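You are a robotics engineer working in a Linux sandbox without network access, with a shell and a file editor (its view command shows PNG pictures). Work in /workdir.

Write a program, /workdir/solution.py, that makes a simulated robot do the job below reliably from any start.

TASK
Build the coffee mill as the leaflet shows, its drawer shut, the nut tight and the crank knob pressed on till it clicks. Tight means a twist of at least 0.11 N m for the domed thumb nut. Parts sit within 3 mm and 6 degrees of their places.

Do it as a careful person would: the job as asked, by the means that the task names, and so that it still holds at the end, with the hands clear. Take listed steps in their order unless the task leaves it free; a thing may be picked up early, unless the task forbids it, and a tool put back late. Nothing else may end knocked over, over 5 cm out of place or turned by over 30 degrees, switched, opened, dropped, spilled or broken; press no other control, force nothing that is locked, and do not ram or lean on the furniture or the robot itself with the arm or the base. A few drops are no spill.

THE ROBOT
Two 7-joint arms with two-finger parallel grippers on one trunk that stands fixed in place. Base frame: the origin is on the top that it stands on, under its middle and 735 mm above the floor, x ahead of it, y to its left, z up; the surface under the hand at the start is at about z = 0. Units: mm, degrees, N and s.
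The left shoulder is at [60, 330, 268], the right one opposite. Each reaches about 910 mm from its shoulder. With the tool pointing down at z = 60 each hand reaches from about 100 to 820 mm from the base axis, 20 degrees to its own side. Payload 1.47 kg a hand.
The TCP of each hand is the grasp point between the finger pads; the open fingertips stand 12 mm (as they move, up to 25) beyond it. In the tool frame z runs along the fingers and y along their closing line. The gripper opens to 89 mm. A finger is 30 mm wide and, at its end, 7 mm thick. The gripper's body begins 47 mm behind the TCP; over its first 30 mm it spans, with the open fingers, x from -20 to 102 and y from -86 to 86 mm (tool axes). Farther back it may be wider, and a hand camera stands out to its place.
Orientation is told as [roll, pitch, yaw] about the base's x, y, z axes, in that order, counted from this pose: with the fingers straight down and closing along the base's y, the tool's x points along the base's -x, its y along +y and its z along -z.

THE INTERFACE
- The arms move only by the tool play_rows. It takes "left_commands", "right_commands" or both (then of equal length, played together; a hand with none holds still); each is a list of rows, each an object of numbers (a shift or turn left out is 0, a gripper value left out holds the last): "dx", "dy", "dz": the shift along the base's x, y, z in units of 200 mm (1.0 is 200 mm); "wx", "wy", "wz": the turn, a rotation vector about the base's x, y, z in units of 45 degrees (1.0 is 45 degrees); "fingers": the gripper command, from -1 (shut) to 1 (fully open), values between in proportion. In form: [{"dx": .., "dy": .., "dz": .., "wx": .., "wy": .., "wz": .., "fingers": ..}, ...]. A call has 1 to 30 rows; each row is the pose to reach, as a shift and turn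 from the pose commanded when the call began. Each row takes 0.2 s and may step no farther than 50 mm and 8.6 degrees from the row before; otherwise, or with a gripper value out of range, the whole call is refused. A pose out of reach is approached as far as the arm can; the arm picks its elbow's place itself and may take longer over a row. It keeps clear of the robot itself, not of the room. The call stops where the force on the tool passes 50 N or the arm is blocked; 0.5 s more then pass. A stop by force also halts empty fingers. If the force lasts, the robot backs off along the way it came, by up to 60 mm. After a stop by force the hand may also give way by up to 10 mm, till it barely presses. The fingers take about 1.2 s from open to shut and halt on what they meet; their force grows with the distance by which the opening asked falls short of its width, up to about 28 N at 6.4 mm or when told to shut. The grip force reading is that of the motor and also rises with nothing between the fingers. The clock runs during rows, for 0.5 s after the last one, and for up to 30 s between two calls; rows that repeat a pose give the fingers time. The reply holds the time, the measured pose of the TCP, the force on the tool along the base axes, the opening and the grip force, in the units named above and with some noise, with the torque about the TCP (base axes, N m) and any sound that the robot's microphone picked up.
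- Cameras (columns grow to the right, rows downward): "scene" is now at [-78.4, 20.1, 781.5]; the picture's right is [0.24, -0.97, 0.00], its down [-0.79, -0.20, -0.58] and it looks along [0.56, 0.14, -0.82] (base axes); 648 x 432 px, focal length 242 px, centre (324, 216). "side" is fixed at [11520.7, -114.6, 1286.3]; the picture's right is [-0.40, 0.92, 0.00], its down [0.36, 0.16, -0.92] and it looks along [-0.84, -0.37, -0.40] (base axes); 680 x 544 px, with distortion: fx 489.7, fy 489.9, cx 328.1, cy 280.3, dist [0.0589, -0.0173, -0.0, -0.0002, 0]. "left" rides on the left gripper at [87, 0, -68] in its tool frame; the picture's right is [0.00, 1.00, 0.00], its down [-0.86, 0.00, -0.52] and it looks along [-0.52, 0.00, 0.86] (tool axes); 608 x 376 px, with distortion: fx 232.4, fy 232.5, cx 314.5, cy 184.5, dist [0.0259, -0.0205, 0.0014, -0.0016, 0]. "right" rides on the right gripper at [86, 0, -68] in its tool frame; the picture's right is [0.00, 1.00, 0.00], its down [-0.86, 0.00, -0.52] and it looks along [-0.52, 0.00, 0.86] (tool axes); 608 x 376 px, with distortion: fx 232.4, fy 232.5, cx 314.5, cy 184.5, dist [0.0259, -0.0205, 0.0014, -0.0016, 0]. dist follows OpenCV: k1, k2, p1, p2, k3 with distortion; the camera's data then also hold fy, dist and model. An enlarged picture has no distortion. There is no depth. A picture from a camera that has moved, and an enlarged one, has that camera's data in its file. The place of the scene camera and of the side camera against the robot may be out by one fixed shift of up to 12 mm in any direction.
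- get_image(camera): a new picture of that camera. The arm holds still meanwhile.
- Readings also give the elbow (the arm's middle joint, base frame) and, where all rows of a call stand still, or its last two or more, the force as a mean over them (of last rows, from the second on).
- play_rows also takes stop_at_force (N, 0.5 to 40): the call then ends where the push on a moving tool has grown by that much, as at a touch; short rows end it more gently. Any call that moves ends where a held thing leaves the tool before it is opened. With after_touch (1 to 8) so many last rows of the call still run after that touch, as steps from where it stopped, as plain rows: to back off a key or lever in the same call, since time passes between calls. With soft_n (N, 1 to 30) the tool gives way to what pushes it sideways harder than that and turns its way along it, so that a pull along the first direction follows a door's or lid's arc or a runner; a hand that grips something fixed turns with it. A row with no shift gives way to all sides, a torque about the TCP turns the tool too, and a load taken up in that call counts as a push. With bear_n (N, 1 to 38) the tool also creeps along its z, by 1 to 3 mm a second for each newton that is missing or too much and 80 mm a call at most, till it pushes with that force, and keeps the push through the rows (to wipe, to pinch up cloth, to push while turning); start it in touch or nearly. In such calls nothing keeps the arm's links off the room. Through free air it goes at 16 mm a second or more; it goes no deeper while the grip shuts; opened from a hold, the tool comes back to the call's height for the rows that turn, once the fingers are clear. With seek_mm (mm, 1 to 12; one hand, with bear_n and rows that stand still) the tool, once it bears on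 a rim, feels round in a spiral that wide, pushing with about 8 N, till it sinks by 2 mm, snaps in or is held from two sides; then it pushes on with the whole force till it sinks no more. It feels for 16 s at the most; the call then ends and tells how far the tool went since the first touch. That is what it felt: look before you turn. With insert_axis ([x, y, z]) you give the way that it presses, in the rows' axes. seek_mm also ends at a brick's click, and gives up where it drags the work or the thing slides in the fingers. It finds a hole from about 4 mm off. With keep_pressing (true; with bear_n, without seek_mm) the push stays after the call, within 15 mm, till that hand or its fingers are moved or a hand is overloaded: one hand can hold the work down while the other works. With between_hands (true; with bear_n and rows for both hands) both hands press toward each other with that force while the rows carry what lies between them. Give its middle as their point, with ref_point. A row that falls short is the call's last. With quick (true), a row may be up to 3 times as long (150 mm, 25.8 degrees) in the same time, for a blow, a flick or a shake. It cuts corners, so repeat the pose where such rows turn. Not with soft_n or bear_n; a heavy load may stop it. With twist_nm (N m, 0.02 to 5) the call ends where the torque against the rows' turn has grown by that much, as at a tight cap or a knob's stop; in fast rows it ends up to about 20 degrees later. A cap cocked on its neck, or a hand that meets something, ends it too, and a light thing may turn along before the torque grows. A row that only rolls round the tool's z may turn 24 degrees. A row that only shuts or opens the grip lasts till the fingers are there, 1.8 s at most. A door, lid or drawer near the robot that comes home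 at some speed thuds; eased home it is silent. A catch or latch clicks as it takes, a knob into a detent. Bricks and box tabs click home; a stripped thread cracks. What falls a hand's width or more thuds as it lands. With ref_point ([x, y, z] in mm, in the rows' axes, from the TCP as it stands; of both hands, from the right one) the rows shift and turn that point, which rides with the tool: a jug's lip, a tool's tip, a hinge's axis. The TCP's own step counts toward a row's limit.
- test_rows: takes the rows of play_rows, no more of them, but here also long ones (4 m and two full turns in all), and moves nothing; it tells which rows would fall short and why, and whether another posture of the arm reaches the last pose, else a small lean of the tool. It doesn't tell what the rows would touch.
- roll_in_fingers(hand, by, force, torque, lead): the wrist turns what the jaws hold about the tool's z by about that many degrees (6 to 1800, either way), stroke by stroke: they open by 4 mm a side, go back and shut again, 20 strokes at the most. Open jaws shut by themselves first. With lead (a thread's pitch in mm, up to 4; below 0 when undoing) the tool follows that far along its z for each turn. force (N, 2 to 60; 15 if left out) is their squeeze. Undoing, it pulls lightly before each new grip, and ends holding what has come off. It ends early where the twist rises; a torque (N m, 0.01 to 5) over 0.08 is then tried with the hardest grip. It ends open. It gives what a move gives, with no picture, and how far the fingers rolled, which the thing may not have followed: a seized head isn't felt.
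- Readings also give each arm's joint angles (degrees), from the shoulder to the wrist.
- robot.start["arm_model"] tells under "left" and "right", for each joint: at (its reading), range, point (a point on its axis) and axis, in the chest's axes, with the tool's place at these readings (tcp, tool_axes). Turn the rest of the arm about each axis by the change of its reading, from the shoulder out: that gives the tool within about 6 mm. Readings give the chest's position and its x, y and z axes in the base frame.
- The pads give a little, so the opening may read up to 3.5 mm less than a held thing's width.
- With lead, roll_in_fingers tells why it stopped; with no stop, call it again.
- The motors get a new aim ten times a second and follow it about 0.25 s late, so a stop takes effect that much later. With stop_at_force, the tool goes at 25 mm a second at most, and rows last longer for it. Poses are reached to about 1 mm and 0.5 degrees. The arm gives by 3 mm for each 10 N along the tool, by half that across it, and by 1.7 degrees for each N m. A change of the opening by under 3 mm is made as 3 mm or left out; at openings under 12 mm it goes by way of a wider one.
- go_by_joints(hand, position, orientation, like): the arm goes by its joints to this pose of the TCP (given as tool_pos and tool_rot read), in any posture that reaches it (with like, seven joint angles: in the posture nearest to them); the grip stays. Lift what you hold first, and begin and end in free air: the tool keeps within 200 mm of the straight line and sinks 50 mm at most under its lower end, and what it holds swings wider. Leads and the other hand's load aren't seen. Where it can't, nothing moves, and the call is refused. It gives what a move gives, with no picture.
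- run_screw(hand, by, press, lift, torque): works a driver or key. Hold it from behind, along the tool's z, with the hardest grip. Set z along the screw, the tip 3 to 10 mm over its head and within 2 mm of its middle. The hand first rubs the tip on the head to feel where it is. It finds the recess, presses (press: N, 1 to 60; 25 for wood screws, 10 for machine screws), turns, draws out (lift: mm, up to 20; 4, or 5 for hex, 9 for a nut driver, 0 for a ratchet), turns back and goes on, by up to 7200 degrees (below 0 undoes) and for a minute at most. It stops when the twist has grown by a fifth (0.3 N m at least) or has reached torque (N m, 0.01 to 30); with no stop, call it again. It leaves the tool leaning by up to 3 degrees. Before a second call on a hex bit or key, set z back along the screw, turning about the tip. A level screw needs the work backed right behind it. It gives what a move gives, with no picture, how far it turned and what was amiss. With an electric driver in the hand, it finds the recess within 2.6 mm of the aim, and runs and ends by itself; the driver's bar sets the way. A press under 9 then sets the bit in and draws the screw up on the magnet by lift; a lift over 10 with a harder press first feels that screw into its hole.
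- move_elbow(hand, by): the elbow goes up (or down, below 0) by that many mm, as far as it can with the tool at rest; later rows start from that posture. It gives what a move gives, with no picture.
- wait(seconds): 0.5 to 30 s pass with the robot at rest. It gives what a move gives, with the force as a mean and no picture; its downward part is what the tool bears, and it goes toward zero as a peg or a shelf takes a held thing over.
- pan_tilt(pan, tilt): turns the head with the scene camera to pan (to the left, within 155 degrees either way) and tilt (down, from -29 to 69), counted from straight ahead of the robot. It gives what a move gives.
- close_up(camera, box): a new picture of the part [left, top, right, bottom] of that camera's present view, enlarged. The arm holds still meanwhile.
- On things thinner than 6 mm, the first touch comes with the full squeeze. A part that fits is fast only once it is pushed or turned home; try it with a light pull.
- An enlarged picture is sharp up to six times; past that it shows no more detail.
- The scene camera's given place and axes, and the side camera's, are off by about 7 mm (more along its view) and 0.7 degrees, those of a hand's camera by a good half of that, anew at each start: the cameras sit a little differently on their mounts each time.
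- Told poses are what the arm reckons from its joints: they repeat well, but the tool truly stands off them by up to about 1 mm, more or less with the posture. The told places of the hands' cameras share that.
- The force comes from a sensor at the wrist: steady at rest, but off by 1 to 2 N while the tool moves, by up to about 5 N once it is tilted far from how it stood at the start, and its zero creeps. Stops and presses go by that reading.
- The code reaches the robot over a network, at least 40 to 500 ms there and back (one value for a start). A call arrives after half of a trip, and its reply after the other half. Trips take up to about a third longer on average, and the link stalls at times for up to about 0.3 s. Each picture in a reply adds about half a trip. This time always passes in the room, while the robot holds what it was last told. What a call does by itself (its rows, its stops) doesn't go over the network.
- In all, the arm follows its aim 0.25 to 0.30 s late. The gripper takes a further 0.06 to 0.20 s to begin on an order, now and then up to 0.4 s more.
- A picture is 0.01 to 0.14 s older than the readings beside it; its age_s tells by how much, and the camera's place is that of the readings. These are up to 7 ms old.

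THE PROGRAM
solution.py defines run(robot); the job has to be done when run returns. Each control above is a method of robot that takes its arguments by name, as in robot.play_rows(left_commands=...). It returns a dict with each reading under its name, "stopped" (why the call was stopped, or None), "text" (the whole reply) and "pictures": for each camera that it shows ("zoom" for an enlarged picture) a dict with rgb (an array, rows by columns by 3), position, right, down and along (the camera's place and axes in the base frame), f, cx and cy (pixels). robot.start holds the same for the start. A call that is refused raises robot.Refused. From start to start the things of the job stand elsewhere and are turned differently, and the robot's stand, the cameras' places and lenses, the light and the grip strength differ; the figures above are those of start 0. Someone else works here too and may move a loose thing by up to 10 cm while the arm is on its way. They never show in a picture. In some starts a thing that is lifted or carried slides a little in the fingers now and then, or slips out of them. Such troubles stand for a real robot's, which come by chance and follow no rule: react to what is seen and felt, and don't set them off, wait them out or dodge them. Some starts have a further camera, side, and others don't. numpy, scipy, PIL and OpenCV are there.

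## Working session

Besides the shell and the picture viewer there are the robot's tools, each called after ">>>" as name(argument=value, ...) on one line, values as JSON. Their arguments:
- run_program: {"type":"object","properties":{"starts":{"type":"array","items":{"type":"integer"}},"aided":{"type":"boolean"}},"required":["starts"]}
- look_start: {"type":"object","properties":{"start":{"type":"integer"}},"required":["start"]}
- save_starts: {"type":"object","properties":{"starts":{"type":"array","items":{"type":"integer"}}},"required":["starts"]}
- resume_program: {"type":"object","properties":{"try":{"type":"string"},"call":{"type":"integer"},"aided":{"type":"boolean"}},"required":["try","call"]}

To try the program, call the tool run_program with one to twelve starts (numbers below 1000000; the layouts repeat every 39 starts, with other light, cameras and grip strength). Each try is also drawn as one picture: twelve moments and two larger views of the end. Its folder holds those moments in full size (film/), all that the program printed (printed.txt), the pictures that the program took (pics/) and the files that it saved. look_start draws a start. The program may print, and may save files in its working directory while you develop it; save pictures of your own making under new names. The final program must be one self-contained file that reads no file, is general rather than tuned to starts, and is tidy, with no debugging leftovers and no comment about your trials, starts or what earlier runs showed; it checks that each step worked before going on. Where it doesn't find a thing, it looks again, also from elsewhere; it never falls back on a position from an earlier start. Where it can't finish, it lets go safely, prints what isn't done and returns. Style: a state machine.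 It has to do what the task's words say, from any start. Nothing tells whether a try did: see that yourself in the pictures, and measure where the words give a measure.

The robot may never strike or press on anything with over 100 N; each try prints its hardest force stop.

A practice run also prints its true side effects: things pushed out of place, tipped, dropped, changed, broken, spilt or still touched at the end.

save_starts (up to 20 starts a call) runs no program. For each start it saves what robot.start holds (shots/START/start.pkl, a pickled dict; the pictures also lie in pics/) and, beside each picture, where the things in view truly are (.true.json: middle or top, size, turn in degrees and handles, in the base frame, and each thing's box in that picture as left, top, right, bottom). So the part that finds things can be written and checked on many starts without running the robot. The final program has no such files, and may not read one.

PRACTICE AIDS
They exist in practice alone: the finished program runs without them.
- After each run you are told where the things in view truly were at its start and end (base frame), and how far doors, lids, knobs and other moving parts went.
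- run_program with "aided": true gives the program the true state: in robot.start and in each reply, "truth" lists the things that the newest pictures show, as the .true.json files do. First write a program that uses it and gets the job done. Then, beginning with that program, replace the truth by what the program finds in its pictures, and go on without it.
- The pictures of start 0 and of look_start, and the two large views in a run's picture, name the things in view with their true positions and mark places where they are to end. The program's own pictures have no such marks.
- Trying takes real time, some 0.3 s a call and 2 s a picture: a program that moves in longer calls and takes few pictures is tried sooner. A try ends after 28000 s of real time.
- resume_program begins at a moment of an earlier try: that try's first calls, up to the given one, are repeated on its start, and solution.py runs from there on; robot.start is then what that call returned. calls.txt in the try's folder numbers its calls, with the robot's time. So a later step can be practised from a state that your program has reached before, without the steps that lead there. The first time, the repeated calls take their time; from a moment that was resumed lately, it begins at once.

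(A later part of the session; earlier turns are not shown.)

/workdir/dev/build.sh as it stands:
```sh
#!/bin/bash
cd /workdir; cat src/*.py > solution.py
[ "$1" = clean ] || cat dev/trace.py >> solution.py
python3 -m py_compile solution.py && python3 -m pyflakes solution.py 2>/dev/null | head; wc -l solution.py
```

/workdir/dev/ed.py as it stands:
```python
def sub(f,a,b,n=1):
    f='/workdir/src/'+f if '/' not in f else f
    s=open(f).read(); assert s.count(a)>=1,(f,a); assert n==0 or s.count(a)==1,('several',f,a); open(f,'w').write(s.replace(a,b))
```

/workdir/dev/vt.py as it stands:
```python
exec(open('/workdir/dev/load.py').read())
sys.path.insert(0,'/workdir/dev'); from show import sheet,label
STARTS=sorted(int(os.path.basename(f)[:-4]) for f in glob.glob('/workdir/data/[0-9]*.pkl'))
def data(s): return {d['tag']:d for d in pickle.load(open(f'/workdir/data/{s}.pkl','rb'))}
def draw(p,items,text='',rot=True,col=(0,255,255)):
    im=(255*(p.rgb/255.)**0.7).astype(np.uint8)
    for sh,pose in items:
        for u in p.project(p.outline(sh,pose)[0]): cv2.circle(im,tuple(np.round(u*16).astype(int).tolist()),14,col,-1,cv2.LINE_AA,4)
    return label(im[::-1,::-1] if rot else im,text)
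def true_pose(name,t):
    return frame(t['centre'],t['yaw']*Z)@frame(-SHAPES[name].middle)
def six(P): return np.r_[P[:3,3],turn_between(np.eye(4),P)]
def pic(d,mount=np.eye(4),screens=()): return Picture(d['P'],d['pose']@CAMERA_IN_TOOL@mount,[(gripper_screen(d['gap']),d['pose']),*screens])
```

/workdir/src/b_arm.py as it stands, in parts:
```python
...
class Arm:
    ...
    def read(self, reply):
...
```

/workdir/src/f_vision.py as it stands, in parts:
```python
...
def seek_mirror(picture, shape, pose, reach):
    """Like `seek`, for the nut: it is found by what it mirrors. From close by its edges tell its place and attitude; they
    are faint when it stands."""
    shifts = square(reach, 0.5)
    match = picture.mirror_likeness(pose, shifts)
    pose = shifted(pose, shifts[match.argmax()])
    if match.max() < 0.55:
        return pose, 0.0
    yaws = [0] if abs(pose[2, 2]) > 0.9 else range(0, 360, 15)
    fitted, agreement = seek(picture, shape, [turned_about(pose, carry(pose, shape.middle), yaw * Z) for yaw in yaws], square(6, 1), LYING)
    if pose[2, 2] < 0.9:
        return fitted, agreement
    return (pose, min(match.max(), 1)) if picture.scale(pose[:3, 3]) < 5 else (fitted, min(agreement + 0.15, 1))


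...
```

```bash
cd /workdir; cat src/a_base.py src/b_arm.py src/c_shapes.py
```

```text
"""Builds the coffee mill of the leaflet with one arm, its hand camera and the head camera."""
import itertools
from collections import Counter
from contextlib import suppress
from dataclasses import dataclass
from enum import Enum, auto
from functools import cache, cached_property

import cv2
import numpy as np
from scipy import ndimage, sparse
from scipy.spatial.transform import Rotation

# ---------------------------------------------------------------- poses (4 x 4, mm and degrees)

X, Y, Z = np.eye(3)
TOOL_DOWN = np.diag([-1.0, 1.0, -1.0, 1.0])


class Trouble(Exception):
    """A step did not work; the state machine looks again and decides what to do."""


class Slipped(Trouble):
    """The held part has left the fingers."""


class Twisted(Trouble):
    """The held part has taken another attitude in the fingers."""


class Refused(Trouble):
    """The robot would not make a move."""


class CaseMoved(Trouble):
    """The case is not where it was."""


def frame(at=(0, 0, 0), turn=(0, 0, 0)):
    pose = np.eye(4)
    pose[:3, :3] = Rotation.from_rotvec(np.array(turn, float), degrees=True).as_matrix()
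    pose[:3, 3] = at
    return pose


def spun(turn):
    return frame(turn=turn)


def over(axis, *angles):
    return [spun(angle * axis) for angle in angles]


def turned_about(pose, point, turn):
    return frame(point, turn) @ frame(-np.array(point)) @ pose


def placed(pose, at):
    pose = pose.copy()
    pose[:3, 3] = at
    return pose


def shifted(pose, by):
    return placed(pose, pose[:3, 3] + by)


def inverse(pose):
    return np.linalg.inv(pose)


def carry(pose, points):
    return np.asarray(points, float) @ np.swapaxes(pose[..., :3, :3], -1, -2) + (
        pose[:3, 3] if pose.ndim == 2 else pose[:, None, :3, 3])


def turn_between(start, end):
    return Rotation.from_matrix(end[..., :3, :3] @ np.swapaxes(start[..., :3, :3], -1, -2)).as_rotvec(degrees=True)


def blend(start, end, share):
    turned = spun(share * turn_between(start, end)) @ start
    return placed(turned, start[:3, 3] + share * (end[:3, 3] - start[:3, 3]))


def norm(vectors):
    return np.linalg.norm(vectors, axis=-1)


def unit(vectors):
    return vectors / (norm(vectors)[..., None] + 1e-12)


def heading(vector):
    return np.degrees(np.arctan2(vector[..., 1], vector[..., 0]))


def wrapped(angle, period=360):
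    return (angle + period / 2) % period - period / 2


def from_vertical(direction):
    return np.degrees(np.arccos(np.clip(unit(direction)[..., 2], -1, 1)))


def pointing_down(yaw, tilt=0.0, roll=0.0):
    """Tool axes. A positive tilt lowers the hand camera, a roll lowers one finger."""
    return spun(yaw * Z) @ spun(-tilt * Y) @ spun(roll * X) @ TOOL_DOWN


def line(start, end, step=45.0, turn_step=8.0):
    count = int(max(norm(end[:3, 3] - start[:3, 3]) / step, norm(turn_between(start, end)) / turn_step)) + 1
    return [blend(start, end, (i + 1) / count) for i in range(count)]


# ---------------------------------------------------------------- the arm

FULL_GAP = 89.0
CAMERA_IN_TOOL = np.array([[0, -0.8565, -0.5162, 86.7], [1, 0, 0, 0], [0, -0.5162, 0.8565, -68], [0, 0, 0, 1]])


def finger_reach(gap):
    """How far the fingertips stand beyond the TCP at this opening."""
    return np.sqrt(55 ** 2 - (gap / 2 - 9) ** 2) - 30.04


class Chain:
    """Kinematics of one arm, for many postures at once."""

    def __init__(self, model, chest):
        self.zero = np.array(model['at'])
        self.limits = np.array(model['range']).T
        self.points = np.array(model['point']) + chest
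        self.axes = unit(np.array(model['axis']))
        self.tool = frame(np.array(model['tcp']) + chest, Rotation.from_matrix(
            np.array(model['tool_axes']).T).as_rotvec(degrees=True))
        self.shoulder = self.points[0]

    def forward(self, joints):
        """Tool poses, and a point on and the direction of each joint's axis."""
        moved = np.tile(np.eye(4), (len(joints), 1, 1))
        points, axes = [], []
        for point, axis, angle in zip(self.points, self.axes, np.radians(joints - self.zero).T):
            points.append(moved[:, :3, :3] @ point + moved[:, :3, 3])
            axes.append(moved[:, :3, :3] @ axis)
            cross = np.cross(np.eye(3), axis)
            link = np.tile(np.eye(4), (len(joints), 1, 1))
            link[:, :3, :3] += np.sin(angle)[:, None, None] * cross + (1 - np.cos(angle))[:, None, None] * (cross @ cross)
            link[:, :3, 3] = point - link[:, :3, :3] @ point
            moved = moved @ link
        return moved @ self.tool, np.stack(points, 1), np.stack(axes, 1)

    def solve(self, targets, joints, rounds=30):
        """Joint angles near the given ones, with the elbow's swing kept, and whether they reach the targets."""
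        joints = np.array(joints, float)
        for _ in range(rounds):
            tools, points, axes = self.forward(joints)
            miss = np.hstack([targets[:, :3, 3] - tools[:, :3, 3], 3.5 * turn_between(tools, targets)])
            if np.abs(miss).max() < 0.05:
                break
            rates = np.concatenate([np.cross(axes, tools[:, None, :3, 3] - points), 200 * axes], 2)
            rates[:, 2] = 0
            pull = np.linalg.solve(np.swapaxes(rates, 1, 2) @ rates + 30 * np.eye(6), miss[..., None])
            change = np.degrees(rates @ pull)[..., 0]
            joints += change * np.minimum(1, 25 / (np.abs(change).max(1, keepdims=True) + 1e-9))
            joints[:, :6] = np.clip(joints[:, :6], *self.limits[:, :6])
        return joints, np.abs(miss).max(1) < 0.5

    def upright(self, targets):
        """The postures with the elbow up and the wrist unflipped."""
        joints = np.tile([0.0, 10, 0, 100, 0, 70, 0], (len(targets), 1))
        wrist = targets[:, :3, 3] - 247 * targets[:, :3, 2] - self.shoulder
        joints[:, 0] = heading(wrist) * self.axes[0, 2]
        tools, _, axes = self.forward(joints)
        joints[:, 6] = (turn_between(tools, targets) * axes[:, 6]).sum(1)
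        joints, reached = self.solve(targets, joints)
        joints[:, 6] = wrapped(joints[:, 6])
        return joints, reached

    def slack(self, joints):
        """Degrees left to the nearest joint limit or to a stretched elbow or wrist."""
        to_limit = np.minimum(joints - self.limits[0], self.limits[1] - joints).min(1)
        return np.minimum(to_limit, np.minimum(joints[:, 3] - 22, joints[:, 5] - 10))


class Arm:
    """One arm, moved by absolute poses. `goal` follows the pose that was last commanded. `load` names the part that it
    holds, at `load_pose` in the tool frame and with the opening `load_gap`."""

    def __init__(self, robot, side):
        self.robot, self.side = robot, side
        self.load = self.load_pose = self.load_gap = None
        self.chain = Chain(robot.start['arm_model'][side], np.array(robot.start['chest position']))
        self.read(robot.start)
        self.goal = self.pose

    def read(self, reply):
        angles = Rotation.from_euler('xyz', reply[self.side + '_tool_rot'], degrees=True)
        self.pose = frame(reply[self.side + '_tool_pos'], angles.as_rotvec(degrees=True)) @ TOOL_DOWN
        self.joints = np.array(reply[self.side + '_joint angles'])
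        self.force = np.array(reply[self.side + '_force'])
        self.moment = np.array(reply[self.side + '_moment'])
        self.gap = reply[self.side + '_finger_gap']
        self.text = reply['text']

    def call(self, control, **arguments):
        try:
            reply = getattr(self.robot, control)(**arguments)
        except self.robot.Refused as refusal:
            raise Refused(f'{control} was refused: {refusal}')
        self.read(reply)
        stopped = reply['stopped'] or ''
        if self.load and self.gap < self.load_gap - 5:
            self.read(self.robot.wait(seconds=2))
        if self.load and ('left the tool' in stopped or self.gap < min(self.load_gap / 2, 2.5)):
            self.goal = self.pose
            raise Slipped(f'the {self.load} slipped out of the fingers')
        if self.load and abs(self.gap - self.load_gap) > 5:
            self.goal, self.load_gap = self.pose, self.gap
            raise Twisted(f'the {self.load} twisted in the fingers')
        return stopped

    def give_up_goal(self, reason):
        self.goal = self.pose
        raise Trouble(reason)

    def play(self, poses, gap=None, **options):
        """Runs through the poses; tells whether a touch or a twist ended that early."""
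        for first in range(0, len(poses), 30):
            batch, rows = poses[first:first + 30], []
            for pose in batch:
                values = np.r_[(pose[:3, 3] - self.goal[:3, 3]) / 200, turn_between(self.goal, pose) / 45]
                rows.append(dict(zip(('dx', 'dy', 'dz', 'wx', 'wy', 'wz'), values.tolist())))
                if gap is not None:
                    rows[-1]['fingers'] = float(np.clip(2 * gap / FULL_GAP - 1, -1, 1))
            stopped = self.call('play_rows', **{self.side + '_commands': rows}, **options)
            if 'as much as was asked' in stopped:
                way = [pose for ends in zip([self.goal] + batch, batch) for pose in line(*ends, 0.2, 0.2)]
                self.goal = min(way, key=self.distance_to)
                return True
            if 'left the tool' in stopped:
                self.goal = self.pose
                return self.move(poses[-1], gap=gap, **options)
            if stopped:
                self.give_up_goal(stopped)
            self.goal = batch[-1]
            if 'out of reach' in self.text and self.distance_to(self.goal) > 3:
                self.give_up_goal('a pose was out of reach')
        return False

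    def distance_to(self, pose):
        return norm(pose[:3, 3] - self.pose[:3, 3]) + norm(turn_between(self.pose, pose))

    def move(self, *targets, step=45.0, **options):
        return self.play([pose for ends in zip((self.goal,) + targets, targets) for pose in line(*ends, step)], **options)

    def feel(self, target, force, step=4.0):
        """Goes toward the target; tells whether something was touched on the way."""
        return self.move(target, step=step, stop_at_force=force)

    def settle(self, target, swing=1.6):
        """Arrives with a fading shake, which frees the joints from their friction."""
        way = target[:3, 3] - self.chain.shoulder
        across = unit(np.cross(Z, way))
        shake = swing * (across + np.cross(across, Z) + 0.6 * Z)
        poses = [shifted(target, share * shake) for share in (1, -0.8, 0.55, -0.3, 0)]
        self.play(line(self.goal, poses[0]) + poses[1:])

    def grip(self, gap):
        self.play([self.goal], gap)

    def rest(self):
        self.call('wait', seconds=0.5)

    def roll(self, by, **options):
        """Turns what lies between the fingers, stroke by stroke."""
        self.call('roll_in_fingers', hand=self.side, by=by, **options)
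        self.goal = self.pose

    def swing(self, target, joints):
        angles = Rotation.from_matrix((spun(0.01 * (X + Y)) @ target @ TOOL_DOWN)[:3, :3]).as_euler('xyz', degrees=True)
        stopped = self.call('go_by_joints', hand=self.side, position=target[:3, 3].tolist(),
                            orientation=angles.tolist(), like=joints.tolist())
        if stopped or self.distance_to(target) > 5:
            self.give_up_goal(stopped or 'a pose was out of reach')
        self.goal = target


# ---------------------------------------------------------------- shapes

def box_distance(points, half):
    beyond = np.abs(points) - half
    return norm(np.maximum(beyond, 0)) + np.minimum(beyond.max(-1), 0)


class Block:
    faces = np.array([[0, 2, 3, 1], [4, 5, 7, 6], [0, 1, 5, 4], [2, 6, 7, 3], [0, 4, 6, 2], [1, 3, 7, 5]])

    def __init__(self, xs, ys, zs, pose=np.eye(4)):
        self.pose = pose @ frame(np.mean([xs, ys, zs], 1))
        self.half = np.ptp([xs, ys, zs], axis=1) / 2
        self.corners = carry(self.pose, self.half * np.array(list(itertools.product((-1, 1), repeat=3)))[:, ::-1])

    def distance(self, points):
        return box_distance(carry(inverse(self.pose), points), self.half)


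class Turned:
    """A body of revolution about z; its profile of (radius, height) runs counterclockwise."""

    def __init__(self, profile, pose=np.eye(4), sides=32):
        self.pose, self.profile = pose, np.array(profile, float)
        angles = np.arange(sides) * 2 * np.pi / sides
        self.corners = carry(pose, [(max(r, 1e-3) * np.cos(a), max(r, 1e-3) * np.sin(a), z) for r, z in profile for a in angles])
        grid = np.arange(len(self.corners)).reshape(-1, sides)
        faces = np.stack([grid, np.roll(grid, -1, 1), np.roll(grid, (-1, -1), (0, 1)), np.roll(grid, -1, 0)], -1)
        self.faces = (faces if profile[0][0] else faces[:-1]).reshape(-1, 4)

    def distance(self, points):
        local = carry(inverse(self.pose), points)
        offset = np.c_[norm(local[:, :2]) + 1e-6, local[:, 2] + 1e-6][:, None] - self.profile
        run = np.roll(self.profile, -1, 0) - self.profile
        share = np.clip((offset * run).sum(2) / (run * run).sum(1), 0, 1)
        level = offset[..., 1] / (run[:, 1] + 1e-12)
        crossings = ((level >= 0) & (level < 1) & (level * run[:, 0] > offset[..., 0])).sum(1)
        return norm(offset - share[..., None] * run).min(1) * np.where(crossings % 2, -1, 1)


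class Shape:
    """A union of solids, with samples along its edges and over its skin."""

    def __init__(self, *solids, spacing=2.0):
        self.solids, self.sketches = solids, {}
        self.corners = np.vstack([solid.corners for solid in solids])
        firsts = np.cumsum([0] + [len(solid.corners) for solid in solids])
        faces = np.vstack([solid.faces + first for solid, first in zip(solids, firsts)])
        self.middle = (self.corners.max(0) + self.corners.min(0)) / 2
        self.half = self.corners.max(0) - self.middle
        self.radius = norm(self.corners - self.middle).max()
        self.triangles = self.corners[np.vstack([faces[:, :3], faces[:, [0, 2, 3]]])]
        quads = self.corners[faces]
        areas = np.cross(quads[:, 2] - quads[:, 0], quads[:, 3] - quads[:, 1]) / 2
        self.sample_edges(faces, unit(areas), spacing)
        chance = np.random.default_rng(0)
        chosen = quads[chance.choice(len(quads), 200, p=norm(areas) / norm(areas).sum())]
        u, v = chance.random((2, 200, 1))
        self.skin = (1 - v) * ((1 - u) * chosen[:, 0] + u * chosen[:, 1]) + v * ((1 - u) * chosen[:, 3] + u * chosen[:, 2])

    def sample_edges(self, faces, normals, spacing):
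        owners, samples = {}, []
        for face, normal in zip(faces, normals):
            for ends in zip(face, np.roll(face, -1)):
                owners.setdefault(tuple(sorted(ends)), []).append(normal)
        for (first, last), pair in owners.items():
            run = self.corners[last] - self.corners[first]
            count = int(np.ceil((norm(run) - 0.05) / spacing))
            samples += [(self.corners[first] + (i + 0.5) / count * run, run / count, *pair) for i in range(count)]
        points, runs, left, right = np.array(samples).transpose(1, 0, 2)
        in_corner = self.distance(points + 0.3 * (left + right)) < 0
        in_seam = np.minimum(self.distance(points + 0.3 * (left - right)), self.distance(points + 0.3 * (right - left))) < 0
        real = in_corner | ~in_seam | ((left * right).sum(1) > 0.1)
        self.points, self.runs, self.left, self.right = points[real], runs[real], left[real], right[real]

    def distance(self, points):
        return np.min([solid.distance(points) for solid in self.solids], 0)

    def hides(self, eye, points):
        """Which of the points lie behind the shape."""
        fans, rays = self.triangles - eye, points - eye
        sides = np.cross(np.roll(fans, -1, 1), np.roll(fans, -2, 1))
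        volume = (fans[:, 0] * sides[:, 0]).sum(1)
        facing = volume < -1e-6
        shares = (sides[facing] / volume[facing, None, None]) @ rays.T
        return ((shares.min(1) >= 0) & (shares.sum(1) > 1 + 0.5 / norm(rays))).any(0)

    def outline(self, eye):
        """The samples of the silhouette and of the sharp edges that this eye sees, and the edges' runs there."""
        left, right = (((eye - self.points) * normals).sum(1) > 0 for normals in (self.left, self.right))
        sharp = (self.left * self.right).sum(1) < 0.75
        shown = np.flatnonzero((left != right) | (sharp & left))
        shown = shown[~self.hides(eye, self.points[shown])]
        return self.points[shown], self.runs[shown]

    def sketch(self, eye):
        """A thinned outline, remembered for about this direction of view."""
        direction = tuple(np.round(6 * unit(eye - self.middle)))
        if direction not in self.sketches:
            points, runs = self.outline(self.middle + 400 * unit(np.array(direction)))
            every = np.linspace(0, len(points) - 1, min(len(points), 70)).astype(int)
            self.sketches[direction] = points[every], runs[every]
        return self.sketches[direction]


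FINGER_BALLS = np.array(
    [(x, 3.5, -back, 3.5) for x in (-11.5, -5.75, 0, 5.75, 11.5) for back in (3.5, 10, 18, 27, 35)]
    + [(x, 8, -back, 6) for x in (-2, 2) for back in (17, 27, 38)]
    + [(0, out, -back, 10) for out, back in ((9, 46), (23, 55), (39, 62))])
BODY_BALLS = np.array(
    [(x, y, -61, 14) for x in (-13, 0, 13) for y in (-29, -7, 7, 29)]
    + [(x, side * y, -92, radius) for x, y, radius in ((0, 14, 33), (-44, 12, 24)) for side in (-1, 1)]
    + [(0, 0, -125, 44), (0, 0, -165, 48), (45, 0, -101, 10), (62, 0, -91, 10), (92, 0, -76, 23)])


def hand_balls(poses, gaps):
    """The centres and radii of balls that fill the gripper and its camera, at each pose and opening."""
    gaps = np.broadcast_to(gaps, len(poses))[:, None, None]
    finger = FINGER_BALLS[:, :3] + gaps / 2 * Y + finger_reach(gaps) * Z
    body = np.broadcast_to(BODY_BALLS[:, :3], (len(poses), len(BODY_BALLS), 3))
    radii = np.r_[FINGER_BALLS[:, 3], FINGER_BALLS[:, 3], BODY_BALLS[:, 3]]
    return carry(poses, np.hstack([finger, finger * (1, -1, 1), body])), radii


def fingertips(gap, grow=0.0):
    """The solids of the two fingertips, as the camera sees them."""
    sizes = ((14.7, 0, 2.1, 2.3), (15.6, 2.1, 7.1, 2.55), (7.3, 7.1, 14.1, 11.4))
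    return [Block((-half - grow, half + grow), (gap / 2 + inner - grow / 2, gap / 2 + outer + grow),
                  (finger_reach(gap) - 39, finger_reach(gap) - short + grow), spun(turn * Z))
            for half, inner, outer, short in sizes for turn in (0, 180)]


def gripper_screen(gap):
    links = [Block((-12, 12), (min(gap / 2, gap / 4 + 7), gap / 2 + 50), (-46, finger_reach(gap) - 39), side) for side in over(Z, 0, 180)]
    return Shape(*fingertips(gap, 0.8), *links, Block((-20, 20), (-80, 80), (-110, -46)), spacing=100)
```

```bash
cd /workdir; ls -lt dev | head -12; ls /tmp/*.py 2>/dev/null | head -40; cat dev/re_.py; cat dev/ck.py; cat dev/s.sh; cat dev/trace.py
```

```text
total 236
-rw-r--r-- 1 agent agent 1533 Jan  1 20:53 exp_rim.py
-rw-r--r-- 1 agent agent 1005 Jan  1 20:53 re_.py
-rw-r--r-- 1 agent agent 8560 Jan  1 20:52 trace.py
-rw-r--r-- 1 agent agent 1432 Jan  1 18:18 exp_nut.py
-rw-r--r-- 1 agent agent  576 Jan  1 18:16 st.py
-rw-r--r-- 1 agent agent 2205 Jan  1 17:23 dry.py
-rw-r--r-- 1 agent agent 1600 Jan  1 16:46 surv.py
-rw-r--r-- 1 agent agent 1123 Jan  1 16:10 exp_cone.py
-rw-r--r-- 1 agent agent 1639 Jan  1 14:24 t15.py
-rw-r--r-- 1 agent agent  953 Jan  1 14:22 ck.py
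-rwxr-xr-x 1 agent agent  291 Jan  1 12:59 s.sh
/tmp/e.py
/tmp/n.py
/tmp/t.py
exec(open('/workdir/dev/vt.py').read())
class _H: pass
def eye_of(d):
    h=_H(); h.pose,h.gap,h.load,h.load_pose,h.load_gap,h.side=d['tool'],d['gap'],d['load'],d['load_pose'],d['load_gap'],d['side']; h.bench=Bench(d['bench'])
    e=Eye.__new__(Eye); e.hand,e.bench,e.mount=h,h.bench,d['mount']
    def shoot(point,size,but=()): e.pic=Picture(d,h.pose@e.mount,e.screens(but)); return e.pic
    e.shoot=shoot; return e
def recs(pat,method,name=None):
    for f in sorted(glob.glob('/workdir/runs/%s/k/*.pkl'%pat)):
        d=pickle.load(open(f,'rb'))
        if d.get('method')==method and (name is None or d['name'] in name.split(',')): d['id']=f.split('/')[-3].replace('start','')+':'+f[-7:-4]; yield d
def r1(v,n=1): return '['+' '.join(('%.'+str(n)+'f')%x for x in np.ravel(v))+']'
def err(d,world):
    T=d['truth'].get(d['name'])
    return '' if not T else '%s tilt %.1f/%s yaw %.1f/%s'%(r1(middle_of(d['name'],world)-T['centre']),from_vertical(world[:3,2]),T['tilt'],heading(world[:3,0]),T['yaw'])
exec(open('/workdir/dev/t15.py').read().split("if __name__")[0])
import glob
def job_at(path):
    path=glob.glob('/workdir/runs/'+path+'*')[0]; c=pickle.load(open(path,'rb')); R=Fake.__new__(Fake)
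    R.start=pickle.load(open(os.path.dirname(os.path.dirname(path))+'/start.pkl','rb')); R.state={k:v for k,v in R.start.items() if k!='pictures'}; R.rows=0; R.state['stopped']=None
    R.ch={k:Chain(R.start['arm_model'][k],np.array(R.start['chest position'])) for k in('left','right')}
    job=Job(R); job.bench.update(c['bench']); job.built.update(c['built']); job.last_seen=c['last_seen']; job.todo=c['todo']; job.part=c['part']
    job.task=c['task'] and Plan(**c['task']); H={h.side:h for h in job.hands}; job.hand,job.helper=sorted(job.hands,key=lambda h:h.side!=c['side'])
    for k,v in c['hands'].items(): vars(H[k]).update(v); R.put(k,H[k].goal); H[k].read(R.state)
    job.eye=Eye(job.hand); job.planner=Planner(job.hand,job.built); return job
#!/bin/bash
# short summary of runs: troubles only
for d in /workdir/runs/$1*; do echo "== $(basename $d)"; grep '^## \|Traceback\|Error\|^END' $d/log.txt | sed 's/^## //; s/Done: put on the /+/; s/Done: /+/' | cut -c1-${2:-70} | uniq -c | sed 's/^ *1 //; s/^ *//' | tr '\n' '|'; echo; done
# dev only: logging, overlays and checkpoints round the real program
import pickle,time,os,sys,traceback,glob
np.set_printoptions(suppress=True,precision=2,linewidth=250)
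_T0=time.time(); _LOG=open('log.txt','w',1); _N=[0,0,0.0]; _TRUTH={}; _print=print
_TN={'grounds drawer':'drawer','mill spindle':'spindle','cone burr':'cone','ring burr':'ring burr','bean hopper':'hopper','copper hopper lid':'lid','setting ring':'setting ring','mill crank':'crank','domed thumb nut':'nut','wooden crank knob':'knob','coffee mill leaflet':'easel','inlaid mill case':'case','coffee mill board':'board'}
def log(*a): _LOG.write(' '.join(map(str,a))+'\n')
def print(*a):
    log('##',*a)
    if str(a[0]).startswith(("Not done","The coffee")): _print(str(a[0])[:60])
def _r(v,n=1): return '['+' '.join(('%.'+str(n)+'f')%x for x in np.ravel(v))+']'
def _p(P): return _r(P[:3,3])+' y%.1f t%.1f'%(heading(P[:3,0]),from_vertical(P[:3,2]))
class _Spy:
    def __init__(s,robot,start): s.r,s.Refused,s.start=robot,robot.Refused,start
    def __getattr__(s,name):
        def f(**kw):
            try: r=getattr(s.r,name)(**kw)
            except s.Refused as e: log('   REFUSED',name,e); raise
            finally: _N[0]+=1
            if 'pictures' in r and name in('close_up','get_image'):
                _TRUTH.clear(); _TRUTH.update({_TN.get(t['name'],t['name']):t for t in r.get('truth') or []})
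            if name in('play_rows','go_by_joints','roll_in_fingers') or name=='wait' and ('heard' in r['text'] or r['stopped']):
                h=kw.get('hand') or ('right' if 'right_commands' in kw else 'left'); _N[2]=r['time']
                extra=[l for l in r['text'].split('\n') if l and not l.startswith(('time','left_','right_','chest','head pan','stopped')) and 'joints allow' not in l and 'stops so far' not in l]
                st=r['stopped']; st='' if not st else 'TOUCH' if 'as much as was asked' in st else st
                log('    %d %s %s%s%s t%.0f'%(_N[0],h[0],name[:4],len(kw.get(h+'_commands',[])) or '','f' if 'stop_at_force' in kw else '',r['time']),_r(r[h+'_tool_pos']),_r(r[h+'_tool_rot'],0),'F',_r(r[h+'_force']),'g',r[h+'_finger_gap'],st,*extra)
            return r
        return f
_last={}
def _draw(pic,items,tag):
    im=(255*(pic.rgb/255.)**0.7).astype(np.uint8)
    for sh,pose in items:
        for u in pic.project(pic.outline(sh,pose)[0]): cv2.circle(im,tuple(np.round(u*16).astype(int).tolist()),14,(0,255,255),-1,cv2.LINE_AA,4)
    im=np.ascontiguousarray(im[::-1,::-1,::-1])
    cv2.putText(im,tag,(4,18),0,.6,(0,0,0),3); cv2.putText(im,tag,(4,18),0,.6,(0,255,255),1)
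    os.makedirs('v',exist_ok=True); cv2.imwrite('v/%03d.jpg'%_N[1],im)
_shoot=Eye.shoot
def _shoot2(self,*a,**k):
    p=_shoot(self,*a,**k); _N[1]+=1; _last['pic']=p; h=self.hand
    _last['ctx']=dict(rgb=p.rgb.astype(np.uint8),f=p.focal,cx=p.centre[0]+.5,cy=p.centre[1]+.5,tool=h.pose,gap=h.gap,mount=self.mount,bench=dict(self.bench),load=h.load,load_pose=h.load_pose,load_gap=h.load_gap,truth=dict(_TRUTH),side=h.side)
    os.makedirs('k',exist_ok=True); pickle.dump(_last['ctx'],open('k/%03d.pkl'%_N[1],'wb')); return p
Eye.shoot=_shoot2
def _watch(method,name_of,shape_of=None):
    f=getattr(Eye,method)
    def g(self,*a,**k):
        t=time.process_time(); before=self.hand.load_pose; out=f(self,*a,**k); pose,agr=out[:2]; name=name_of(self,a)
        world=self.hand.pose@pose if method=='load' else pose; o=''
        if method=='load': d=pose@inverse(before); o='moved %s %s'%(_r(carry(d,(0,0,20))-(0,0,20)),_r(turn_between(np.eye(4),d)))
        if name in _TRUTH: T=_TRUTH[name]; o+=' | err %s true y%s t%s'%(_r(middle_of(name,world)-T['centre']),T['yaw'],T['tilt'])
        log('  P%d %s %s %.2f'%(_N[1],method,name,agr),_p(world),o,'%.1fs'%(time.process_time()-t))
        _draw(_last['pic'],[(shape_of or SHAPES[name],world)],'%d %s %s %.2f'%(_N[1],method,name,agr))
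        pickle.dump(dict(_last['ctx'],method=method,name=name,args=a,out=out),open('k/%03d.pkl'%_N[1],'wb')); return out
    setattr(Eye,method,g)
_watch('case',lambda s,a:'case',CASE_TOP); _watch('spindle',lambda s,a:'spindle'); _watch('crank',lambda s,a:'crank')
_watch('load',lambda s,a:s.hand.load); _watch('seated',lambda s,a:a[0]); _watch('loose',lambda s,a:a[0])
_cand=Eye.candidates
def _cand2(self,picture,name,*a):
    out=_cand(self,picture,name,*a)
    if len(a)==1: log('  P%d candidates'%_N[1],name,*['%.2f %s t%.0f'%(m,_r(middle_of(name,p),0),from_vertical(p[:3,2])) for m,p in out[:4]],'true',_TRUTH.get(name,{}).get('centre'),_TRUTH.get(name,{}).get('tilt')); _draw(picture,[(SHAPES[name],p) for m,p in out[:4]],'%d candidates %s'%(_N[1],name))
    return out
Eye.candidates=_cand2
def _state(st):
    f=getattr(Job,st.name.lower())
    def g(self,*a):
        os.makedirs('c',exist_ok=True)
        class P(pickle.Pickler):
            def persistent_id(s,o): return 'robot' if o is self.robot else None
        try:
            snap=dict(state=st.name,bench=dict(self.bench),built=self.built,last_seen=self.last_seen,todo=self.todo,part=self.part,task=self.task and vars(self.task),side=self.hand.side,mount=self.eye and self.eye.is_calibrated and self.eye.mount,hands={h.side:{k:v for k,v in vars(h).items() if k in('goal','load','load_pose','load_gap')} for h in self.hands},exits={h.side:p for h,p in self.exits.items()},pics=_N[1])
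            pickle.dump(snap,open('c/%04d_%s.pkl'%(_N[0],st.name),'wb'))
        except Exception as e: log('no checkpoint',e)
        log('%s %s call %d t%.0f real %.0f cpu %.0f'%(st.name,self.part,_N[0],_N[2],time.time()-_T0,time.process_time()))
        out=f(self,*a)
        if st is State.PLAN and out is State.PICK:
            t=self.task; G=self.bench[t.name]@t.grasp; Q=t.place@t.grasp
            log('  plan',t.name,'final' if t.is_final else 'aside','tilt %.0f>%.0f'%tuple(np.degrees(np.arctan2(-P[2,0],-P[2,2])) for P in(G,Q)),'lift',t.lift,'w',t.width,t.opening,t.blockers,'at',_r(G[:3,3],0),'to',_r(Q[:3,3],0))
        if st is State.SURVEY: log('  survey',*['%s %s'%(n,_r(middle_of(n,self.bench[n])[:2],0)) for n in PARTS if n in self.bench])
        return out
    setattr(Job,st.name.lower(),g)
for _s in State: _state(_s)
_follow=Hand.follow; _DROP=set(); _rng=np.random.default_rng(int(os.getcwd().split('start')[-1]))
def _follow2(self,way,target):
    if self.load in _DROP and len(way)>5:
        _DROP.discard(self.load); k=int(len(way)*_rng.uniform(.25,.7)); P=self.chain.forward(way[k:k+3])[0]
        _follow(self,way[:k+1],P[0]); name,self.load=self.load,None
        v=unit((P[-1]-P[0])[:3,3])*18; w=unit(turn_between(P[0],P[-1]))*4
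        self.play([shifted(turned_about(P[0],P[0][:3,3],w*i),v*i) for i in (1,2)],self.gap+14); self.call('wait',seconds=1); self.load=name
        raise Slipped('TEST DROP of the '+name)
    return _follow(self,way,target)
Hand.follow=_follow2
def run(robot):
    if os.path.exists('/workdir/dev/drop.txt'): _DROP.update(PARTS)
    start=dict(robot.start); s=int(os.getcwd().split('start')[-1]); state=State.FIND_BOARD; ck=None
    if 'arm_model' not in start or os.path.exists('/workdir/dev/resume.txt') and start['time']>0:
        ck=open('/workdir/dev/resume.txt').read().strip(); d=pickle.load(open(f'/workdir/shots/{s%39}/start.pkl','rb'))
        first=os.path.join(os.path.dirname(os.path.dirname(ck)),'start.pkl')
        d=pickle.load(open(first,'rb')); start={**d,**robot.wait(seconds=0.5),'pictures':d['pictures']}; _N[0]=int(os.path.basename(ck)[:4])+1
    pickle.dump(start,open('start.pkl','wb'))
    job=Job(_Spy(robot,start))
    if ck:
        c=pickle.load(open(ck,'rb')); state=State[c['state']]; job.bench.update(c['bench']); job.built.update(c['built']); job.last_seen=c['last_seen']; job.is_surveyed=True; job.todo=c['todo']; job.part=c['part']
        job.task=c['task'] and Plan(**c['task']); H={h.side:h for h in job.hands}; job.hand,job.helper=sorted(job.hands,key=lambda h:h.side!=c['side'])
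        for k,v in c['hands'].items(): vars(H[k]).update(v)
        job.exits={H[k]:v for k,v in c['exits'].items()}; job.eye=Eye(job.hand); job.planner=Planner(job.hand,job.built)
        if c['mount'] is not False and c['mount'] is not None: job.eye.mount=c['mount']; job.eye.is_calibrated=True
    if os.path.exists('/workdir/dev/until.txt'):
        n=int(open('/workdir/dev/until.txt').read()); del job.todo[max(0,n-len(STEPS)+len(job.todo)):]
    try: job.run(state)
    except Exception: log(traceback.format_exc()); _print(traceback.format_exc()[-600:])
    log('END t%.0f real %.0f cpu %.0f'%(_N[2],time.time()-_T0,time.process_time()))
```

```bash
cd /workdir; cat /tmp/t.py; echo ------; cat /tmp/n.py; echo -----; cat dev/vt.py | head -30; cat dev/t15.py
```

```text
exec(open('/workdir/dev/re_.py').read())
rng=np.random.default_rng(0); S=SHAPES['nut']; N=PARTS['nut']
for run in sorted(glob.glob('/workdir/runs/041_start*')):
    last=None
    for f in sorted(glob.glob(run+'/k/*.pkl')):
        d=pickle.load(open(f,'rb'))
        if 'where' in d and 'nut' in d['truth']:
            if d['where']!=last: print('\n',run[-3:],d['where'],end=': '); last=d['where']
            e=eye_of(d); p=e.shoot(0,0); c=np.array(d['truth']['nut']['centre'])
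            if d['kind']=='far':
                C=e.candidates(p,'nut',N.attitudes[:1]); k=[i for i,(m,P) in enumerate(C) if norm(middle_of('nut',P)-c)<8]
                print('#%d %.2f'%(k[0],C[k[0]][0]) if k else 'MISS',end=' | ')
            elif d['kind']=='near':
                fl=min(FLOORS,key=lambda f:abs(f+10-c[2])); Q,a=e.likeliest('nut',[x for at in N.attitudes for x in search(p,N,ways_to_lie('nut',[at]),(c+square(16,2))[:,:2],fl,1)])
                print('n%.2f'%a,Q is not None and 't%.0f %.1f'%(from_vertical(Q[:3,2]),norm(middle_of('nut',Q)-c)),end=' | ')
            else:
                Q,a=e.loose('nut',frame(c-10*Z+np.r_[rng.uniform(-3,3,2),0]),8); print('%.2f %.1f'%(a,norm(middle_of('nut',Q)-c)),end=' | ')
print()
for pat in ('040*','039*','038*'):
  for d in recs(pat,'loose','nut'):
    if 'nut' in d['truth'] and (d['out'][1]>.5 or rng.random()<.1):
        Q,a=eye_of(d).loose(*d['args']); T=d['truth']['nut']; print(d['id'][2:],'%.2f>%.2f'%(d['out'][1],a),'%.1f>%.1f'%tuple(norm(middle_of('nut',P)-T['centre']) for P in(d['out'][0],Q)),'t%.0f/%d'%(from_vertical(Q[:3,2]),T['tilt']),end=' | ')
d=pickle.load(open('/workdir/runs/040_start59/k/068.pkl','rb')); d['bench'].pop('knob'); e=eye_of(d); p=e.shoot(0,0)
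print('\n',d['truth']['knob']['centre'],*['%.2f %s'%(m,r1(middle_of('knob',P),0)) for m,P in e.candidates(p,'knob',PARTS['knob'].attitudes)[:4]])
------
exec(open('/workdir/dev/re_.py').read())
o=[]
for d in recs('03[347]*','loose','nut'):
    e=eye_of(d); P,a=e.loose(*d['args']); o.append('%s %.2f>%.2f'%(d['id'],d['out'][1],a))
print(*o,sep=' | '); o=[]
for m in('load','seated'):
  for d in recs('037*',m,'nut'):
    e=eye_of(d); P,a=getattr(e,m)(*d['args']); o.append('%.2f>%.2f %.1f'%(d['out'][1],a,norm((P-d['out'][0])[:3,3])))
print(*o,sep=' | ')
sh=SHAPES['nut']
for f in ('9/k/009','9/k/010','4/k/008','10/k/016','10/k/017','6/k/008','10/k/020','9/k/023','9/k/024','10/k/011','10/k/012','10/k/013','4/k/011','4/k/012','4/k/013'):
    d=pickle.load(open('/workdir/runs/038_start%s.pkl'%f,'rb')); e=eye_of(d); T=d['truth']['nut']; e.bench.pop('nut',None)
    c=[(1,resting(sh,a,T['centre'],9)) for a in PARTS['nut'].attitudes]
    P,a=e.likeliest('nut',c); print(f,T['tilt'],'->','%.0f %.2f'%(from_vertical(P[:3,2]),a),r1(middle_of('nut',P)-T['centre']),r1([e.loose('nut',p,5)[1] for _,p in c],2))
for n in('drawer','hopper','nut'): print(n,len(grasps(n,True).poses),len(grasps(n,False).poses))
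-----
exec(open('/workdir/dev/load.py').read())
sys.path.insert(0,'/workdir/dev'); from show import sheet,label
STARTS=sorted(int(os.path.basename(f)[:-4]) for f in glob.glob('/workdir/data/[0-9]*.pkl'))
def data(s): return {d['tag']:d for d in pickle.load(open(f'/workdir/data/{s}.pkl','rb'))}
def draw(p,items,text='',rot=True,col=(0,255,255)):
    im=(255*(p.rgb/255.)**0.7).astype(np.uint8)
    for sh,pose in items:
        for u in p.project(p.outline(sh,pose)[0]): cv2.circle(im,tuple(np.round(u*16).astype(int).tolist()),14,col,-1,cv2.LINE_AA,4)
    return label(im[::-1,::-1] if rot else im,text)
def true_pose(name,t):
    return frame(t['centre'],t['yaw']*Z)@frame(-SHAPES[name].middle)
def six(P): return np.r_[P[:3,3],turn_between(np.eye(4),P)]
def pic(d,mount=np.eye(4),screens=()): return Picture(d['P'],d['pose']@CAMERA_IN_TOOL@mount,[(gripper_screen(d['gap']),d['pose']),*screens])
exec(open('/workdir/dev/fake.py').read())
def true_bench(s):
    T=start_truth(s); board=frame(T['board']['centre'][:2]+[9],T['board']['yaw']*Z); b=Bench(table=np.eye(4))
    for k,v in ON_BOARD.items(): b[k]=board@v
    for n,p in PARTS.items():
        if n in T and n!='spindle': b[n]=resting(p.shape,spun((0 if p.is_round and n!='knob' else T[n]['yaw']-90*(n=='knob'))*Z)@p.attitudes[0],T[n]['centre'],9)
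    return b
def tl(P): return int(round(np.degrees(np.arctan2(-P[2,0],-P[2,2]))))
if __name__=='__main__':
  for s in map(int,sys.argv[1:]):
    b=true_bench(s); R=Fake(s); H=Hand(R,'left' if b['case'][1,3]>0 else 'right',b); built={}; PL=Planner(H,built); o=[]; t=time.time()
    flip=spun(180*Z) if b['case'][0,0]>0 else np.eye(4)
    for n,part in PARTS.items():
        if n not in b: o.append(n+' unseen'); continue
        S=b['case']@(flip if n in('crank','knob') else np.eye(4))@part.seat.pose
        seats=S@SPINS if part.is_round else S[None]
        for k in range(5):
            pl=PL.to_mill(n,seats,np.zeros(len(seats)))
            if pl and not pl.blockers: break
            m=pl.blockers[0] if pl else n; a=PL.aside(m)
            if a and a.blockers: m=a.blockers[0]; a=PL.aside(m)
            o.append('[%s %s %s]'%('blk' if pl else 'none',m,a and tl(b[m]@a.grasp)))
            if not a: break
            b[m]=a.place
        if pl: o.append('%s %d%s%s'%(n[:4],tl(b[n]@pl.grasp),'' if not pl.lift else '^%d'%pl.lift,'n' if pl.opening-pl.width<15 else '')+('>%d'%tl(pl.place@pl.grasp) if n=='knob' else ''))
        b[n]=S; built[n]=1
    print(s,H.side[0],*o,'%.0fs'%(time.time()-t),sep=' | ',flush=True)
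```

```bash
cd /workdir; cat > /tmp/e.py <<'E'
exec(open('/workdir/dev/ed.py').read())
sub('f_vision.py','if match.max() < 0.55:','if match.max() < 0.45:')
E
python3 /tmp/e.py; dev/build.sh; time python3 /tmp/t.py
```

```text
2069 solution.py

 135 rim: #0 0.74 | #0 0.81 | #0 0.76 | n0.73 t0 5.7 | n0.72 t0 5.0 | 0.92 1.0 | 0.77 0.6 | 1.00 1.4 | 0.75 0.8 | 
 135 case: #0 0.85 | #0 0.85 | #0 0.85 | n0.79 t0 4.5 | n0.85 t0 5.1 | 0.82 1.4 | 0.80 0.9 | 0.72 1.7 | 0.76 0.7 | 
 135 table: #0 0.69 | #0 0.76 | #0 0.67 | n0.75 t0 1.0 | 1.00 0.0 | 0.82 0.2 | 1.00 0.4 | 0.53 1.0 | 
 174 rim: #0 0.69 | #0 0.73 | #0 0.70 | n0.70 t0 3.5 | n0.72 t88 2.9 | 0.95 0.4 | 0.74 0.4 | 1.00 0.9 | 0.87 0.4 | 
 174 case: #0 0.85 | #0 0.85 | #0 0.85 | n0.76 t0 3.5 | n0.85 t0 4.1 | 0.95 1.0 | 0.75 0.2 | 0.94 0.9 | 1.00 0.5 | 
 174 table: #0 0.73 | #0 0.77 | #0 0.70 | n0.78 t0 1.6 | 1.00 0.8 | 0.94 1.0 | 0.97 0.8 | 0.82 0.4 | 
 t57 rim: #0 0.56 | #0 0.57 | #0 0.57 | n0.68 t88 4.7 | n0.57 t180 3.3 | 1.00 0.2 | 0.85 0.5 | 1.00 0.3 | 0.83 0.7 | 
 t57 case: #0 0.85 | #0 0.72 | #0 0.72 | n0.62 t180 5.1 | n0.85 t0 2.1 | 1.00 0.6 | 1.00 0.6 | 0.93 0.9 | 1.00 0.3 | 
 t96 rim: #0 0.72 | #0 0.77 | #0 0.71 | n0.70 t0 3.5 | n0.72 t0 4.9 | 0.90 0.0 | 0.79 0.5 | 1.00 0.4 | 0.84 0.3 | 
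 t96 case: #0 0.85 | #0 0.85 | #0 0.85 | n0.66 t180 4.9 | n0.85 t0 3.6 | 0.95 0.5 | 0.95 0.9 | 0.91 0.5 | 0.87 0.7 | 
 t96 table: #0 0.81 | #0 0.85 | #0 0.81 | n0.82 t0 1.1 | 1.00 1.0 | 0.89 0.9 | 0.95 0.6 | 0.80 1.0 | 
0_46:072 0.85>0.85 1.4>0.2 t0/0 | 0_50:075 0.83>0.83 2.9>1.1 t0/0 | 0_51:086 0.96>0.96 0.5>0.1 t0/0 | 0_52:066 0.93>0.93 0.3>0.4 t0/0 | 0_54:097 0.95>0.95 2.3>0.2 t0/0 | 0_55:083 0.82>0.82 1.5>0.3 t0/0 | 0_56:015 1.00>1.00 0.8>0.6 t0/0 | 0_56:017 0.95>0.95 1.7>1.7 t0/0 | 0_56:019 0.88>0.88 0.9>0.3 t0/0 | 0_56:020 0.56>0.56 5.0>5.0 t88/0 | 0_56:080 1.00>1.00 1.0>0.4 t0/0 | 0_57:014 0.00>0.51 479.2>479.2 t0/0 | 0_57:017 0.69>0.55 169.6>169.6 t0/0 | 0_57:123 0.60>0.60 267.8>267.8 t0/0 | 0_57:143 0.00>0.46 297.4>297.4 t0/0 | 0_57:157 0.00>0.00 294.4>294.4 t0/0 | 0_57:167 0.00>0.00 231.2>231.2 t0/0 | 0_59:054 1.00>1.00 0.6>0.2 t0/0 | 0_61:065 0.96>0.96 1.4>0.6 t0/0 | 0_62:006 0.88>0.88 2.3>1.3 t0/0 | 0_62:008 0.90>0.90 1.8>1.8 t0/0 | 0_62:010 0.81>0.81 0.9>1.0 t0/0 | 0_62:011 0.54>0.54 2.3>2.3 t88/0 | 0_62:012 0.57>0.57 0.5>0.5 t180/0 | 9_11:007 0.85>0.85 2.5>0.2 t0/0 | 9_11:010 1.00>1.00 0.7>0.5 t0/0 | 9_11:011 0.69>0.69 4.7>4.7 t88/0 | 9_11:012 0.54>0.54 3.6>3.6 t180/0 | 9_11:025 1.00>1.00 0.5>0.4 t0/0 | 9_11:027 0.93>0.93 1.5>1.5 t0/0 | 9_11:030 1.00>1.00 0.9>0.4 t0/0 | 9_11:031 0.58>0.58 4.8>4.8 t88/0 | 9_11:032 0.47>0.47 3.6>3.6 t180/0 | 9_7:009 1.00>0.79 1.6>1.6 t0/0 | 9_7:010 0.00>0.52 275.4>275.4 t0/0 | 9_7:013 1.00>1.00 1.6>0.7 t0/0 | 9_7:014 0.61>0.61 3.2>3.2 t88/0 | 9_7:015 0.59>0.59 3.0>3.0 t180/0 | 
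 [527.0, 195.0, 119.0] 0.55 [529 194 119] 0.41 [529 194 119] 0.35 [535 194 119] 0.26 [418 108 21]
real	2m11.669s
user	2m16.998s
sys	0m1.419s
```

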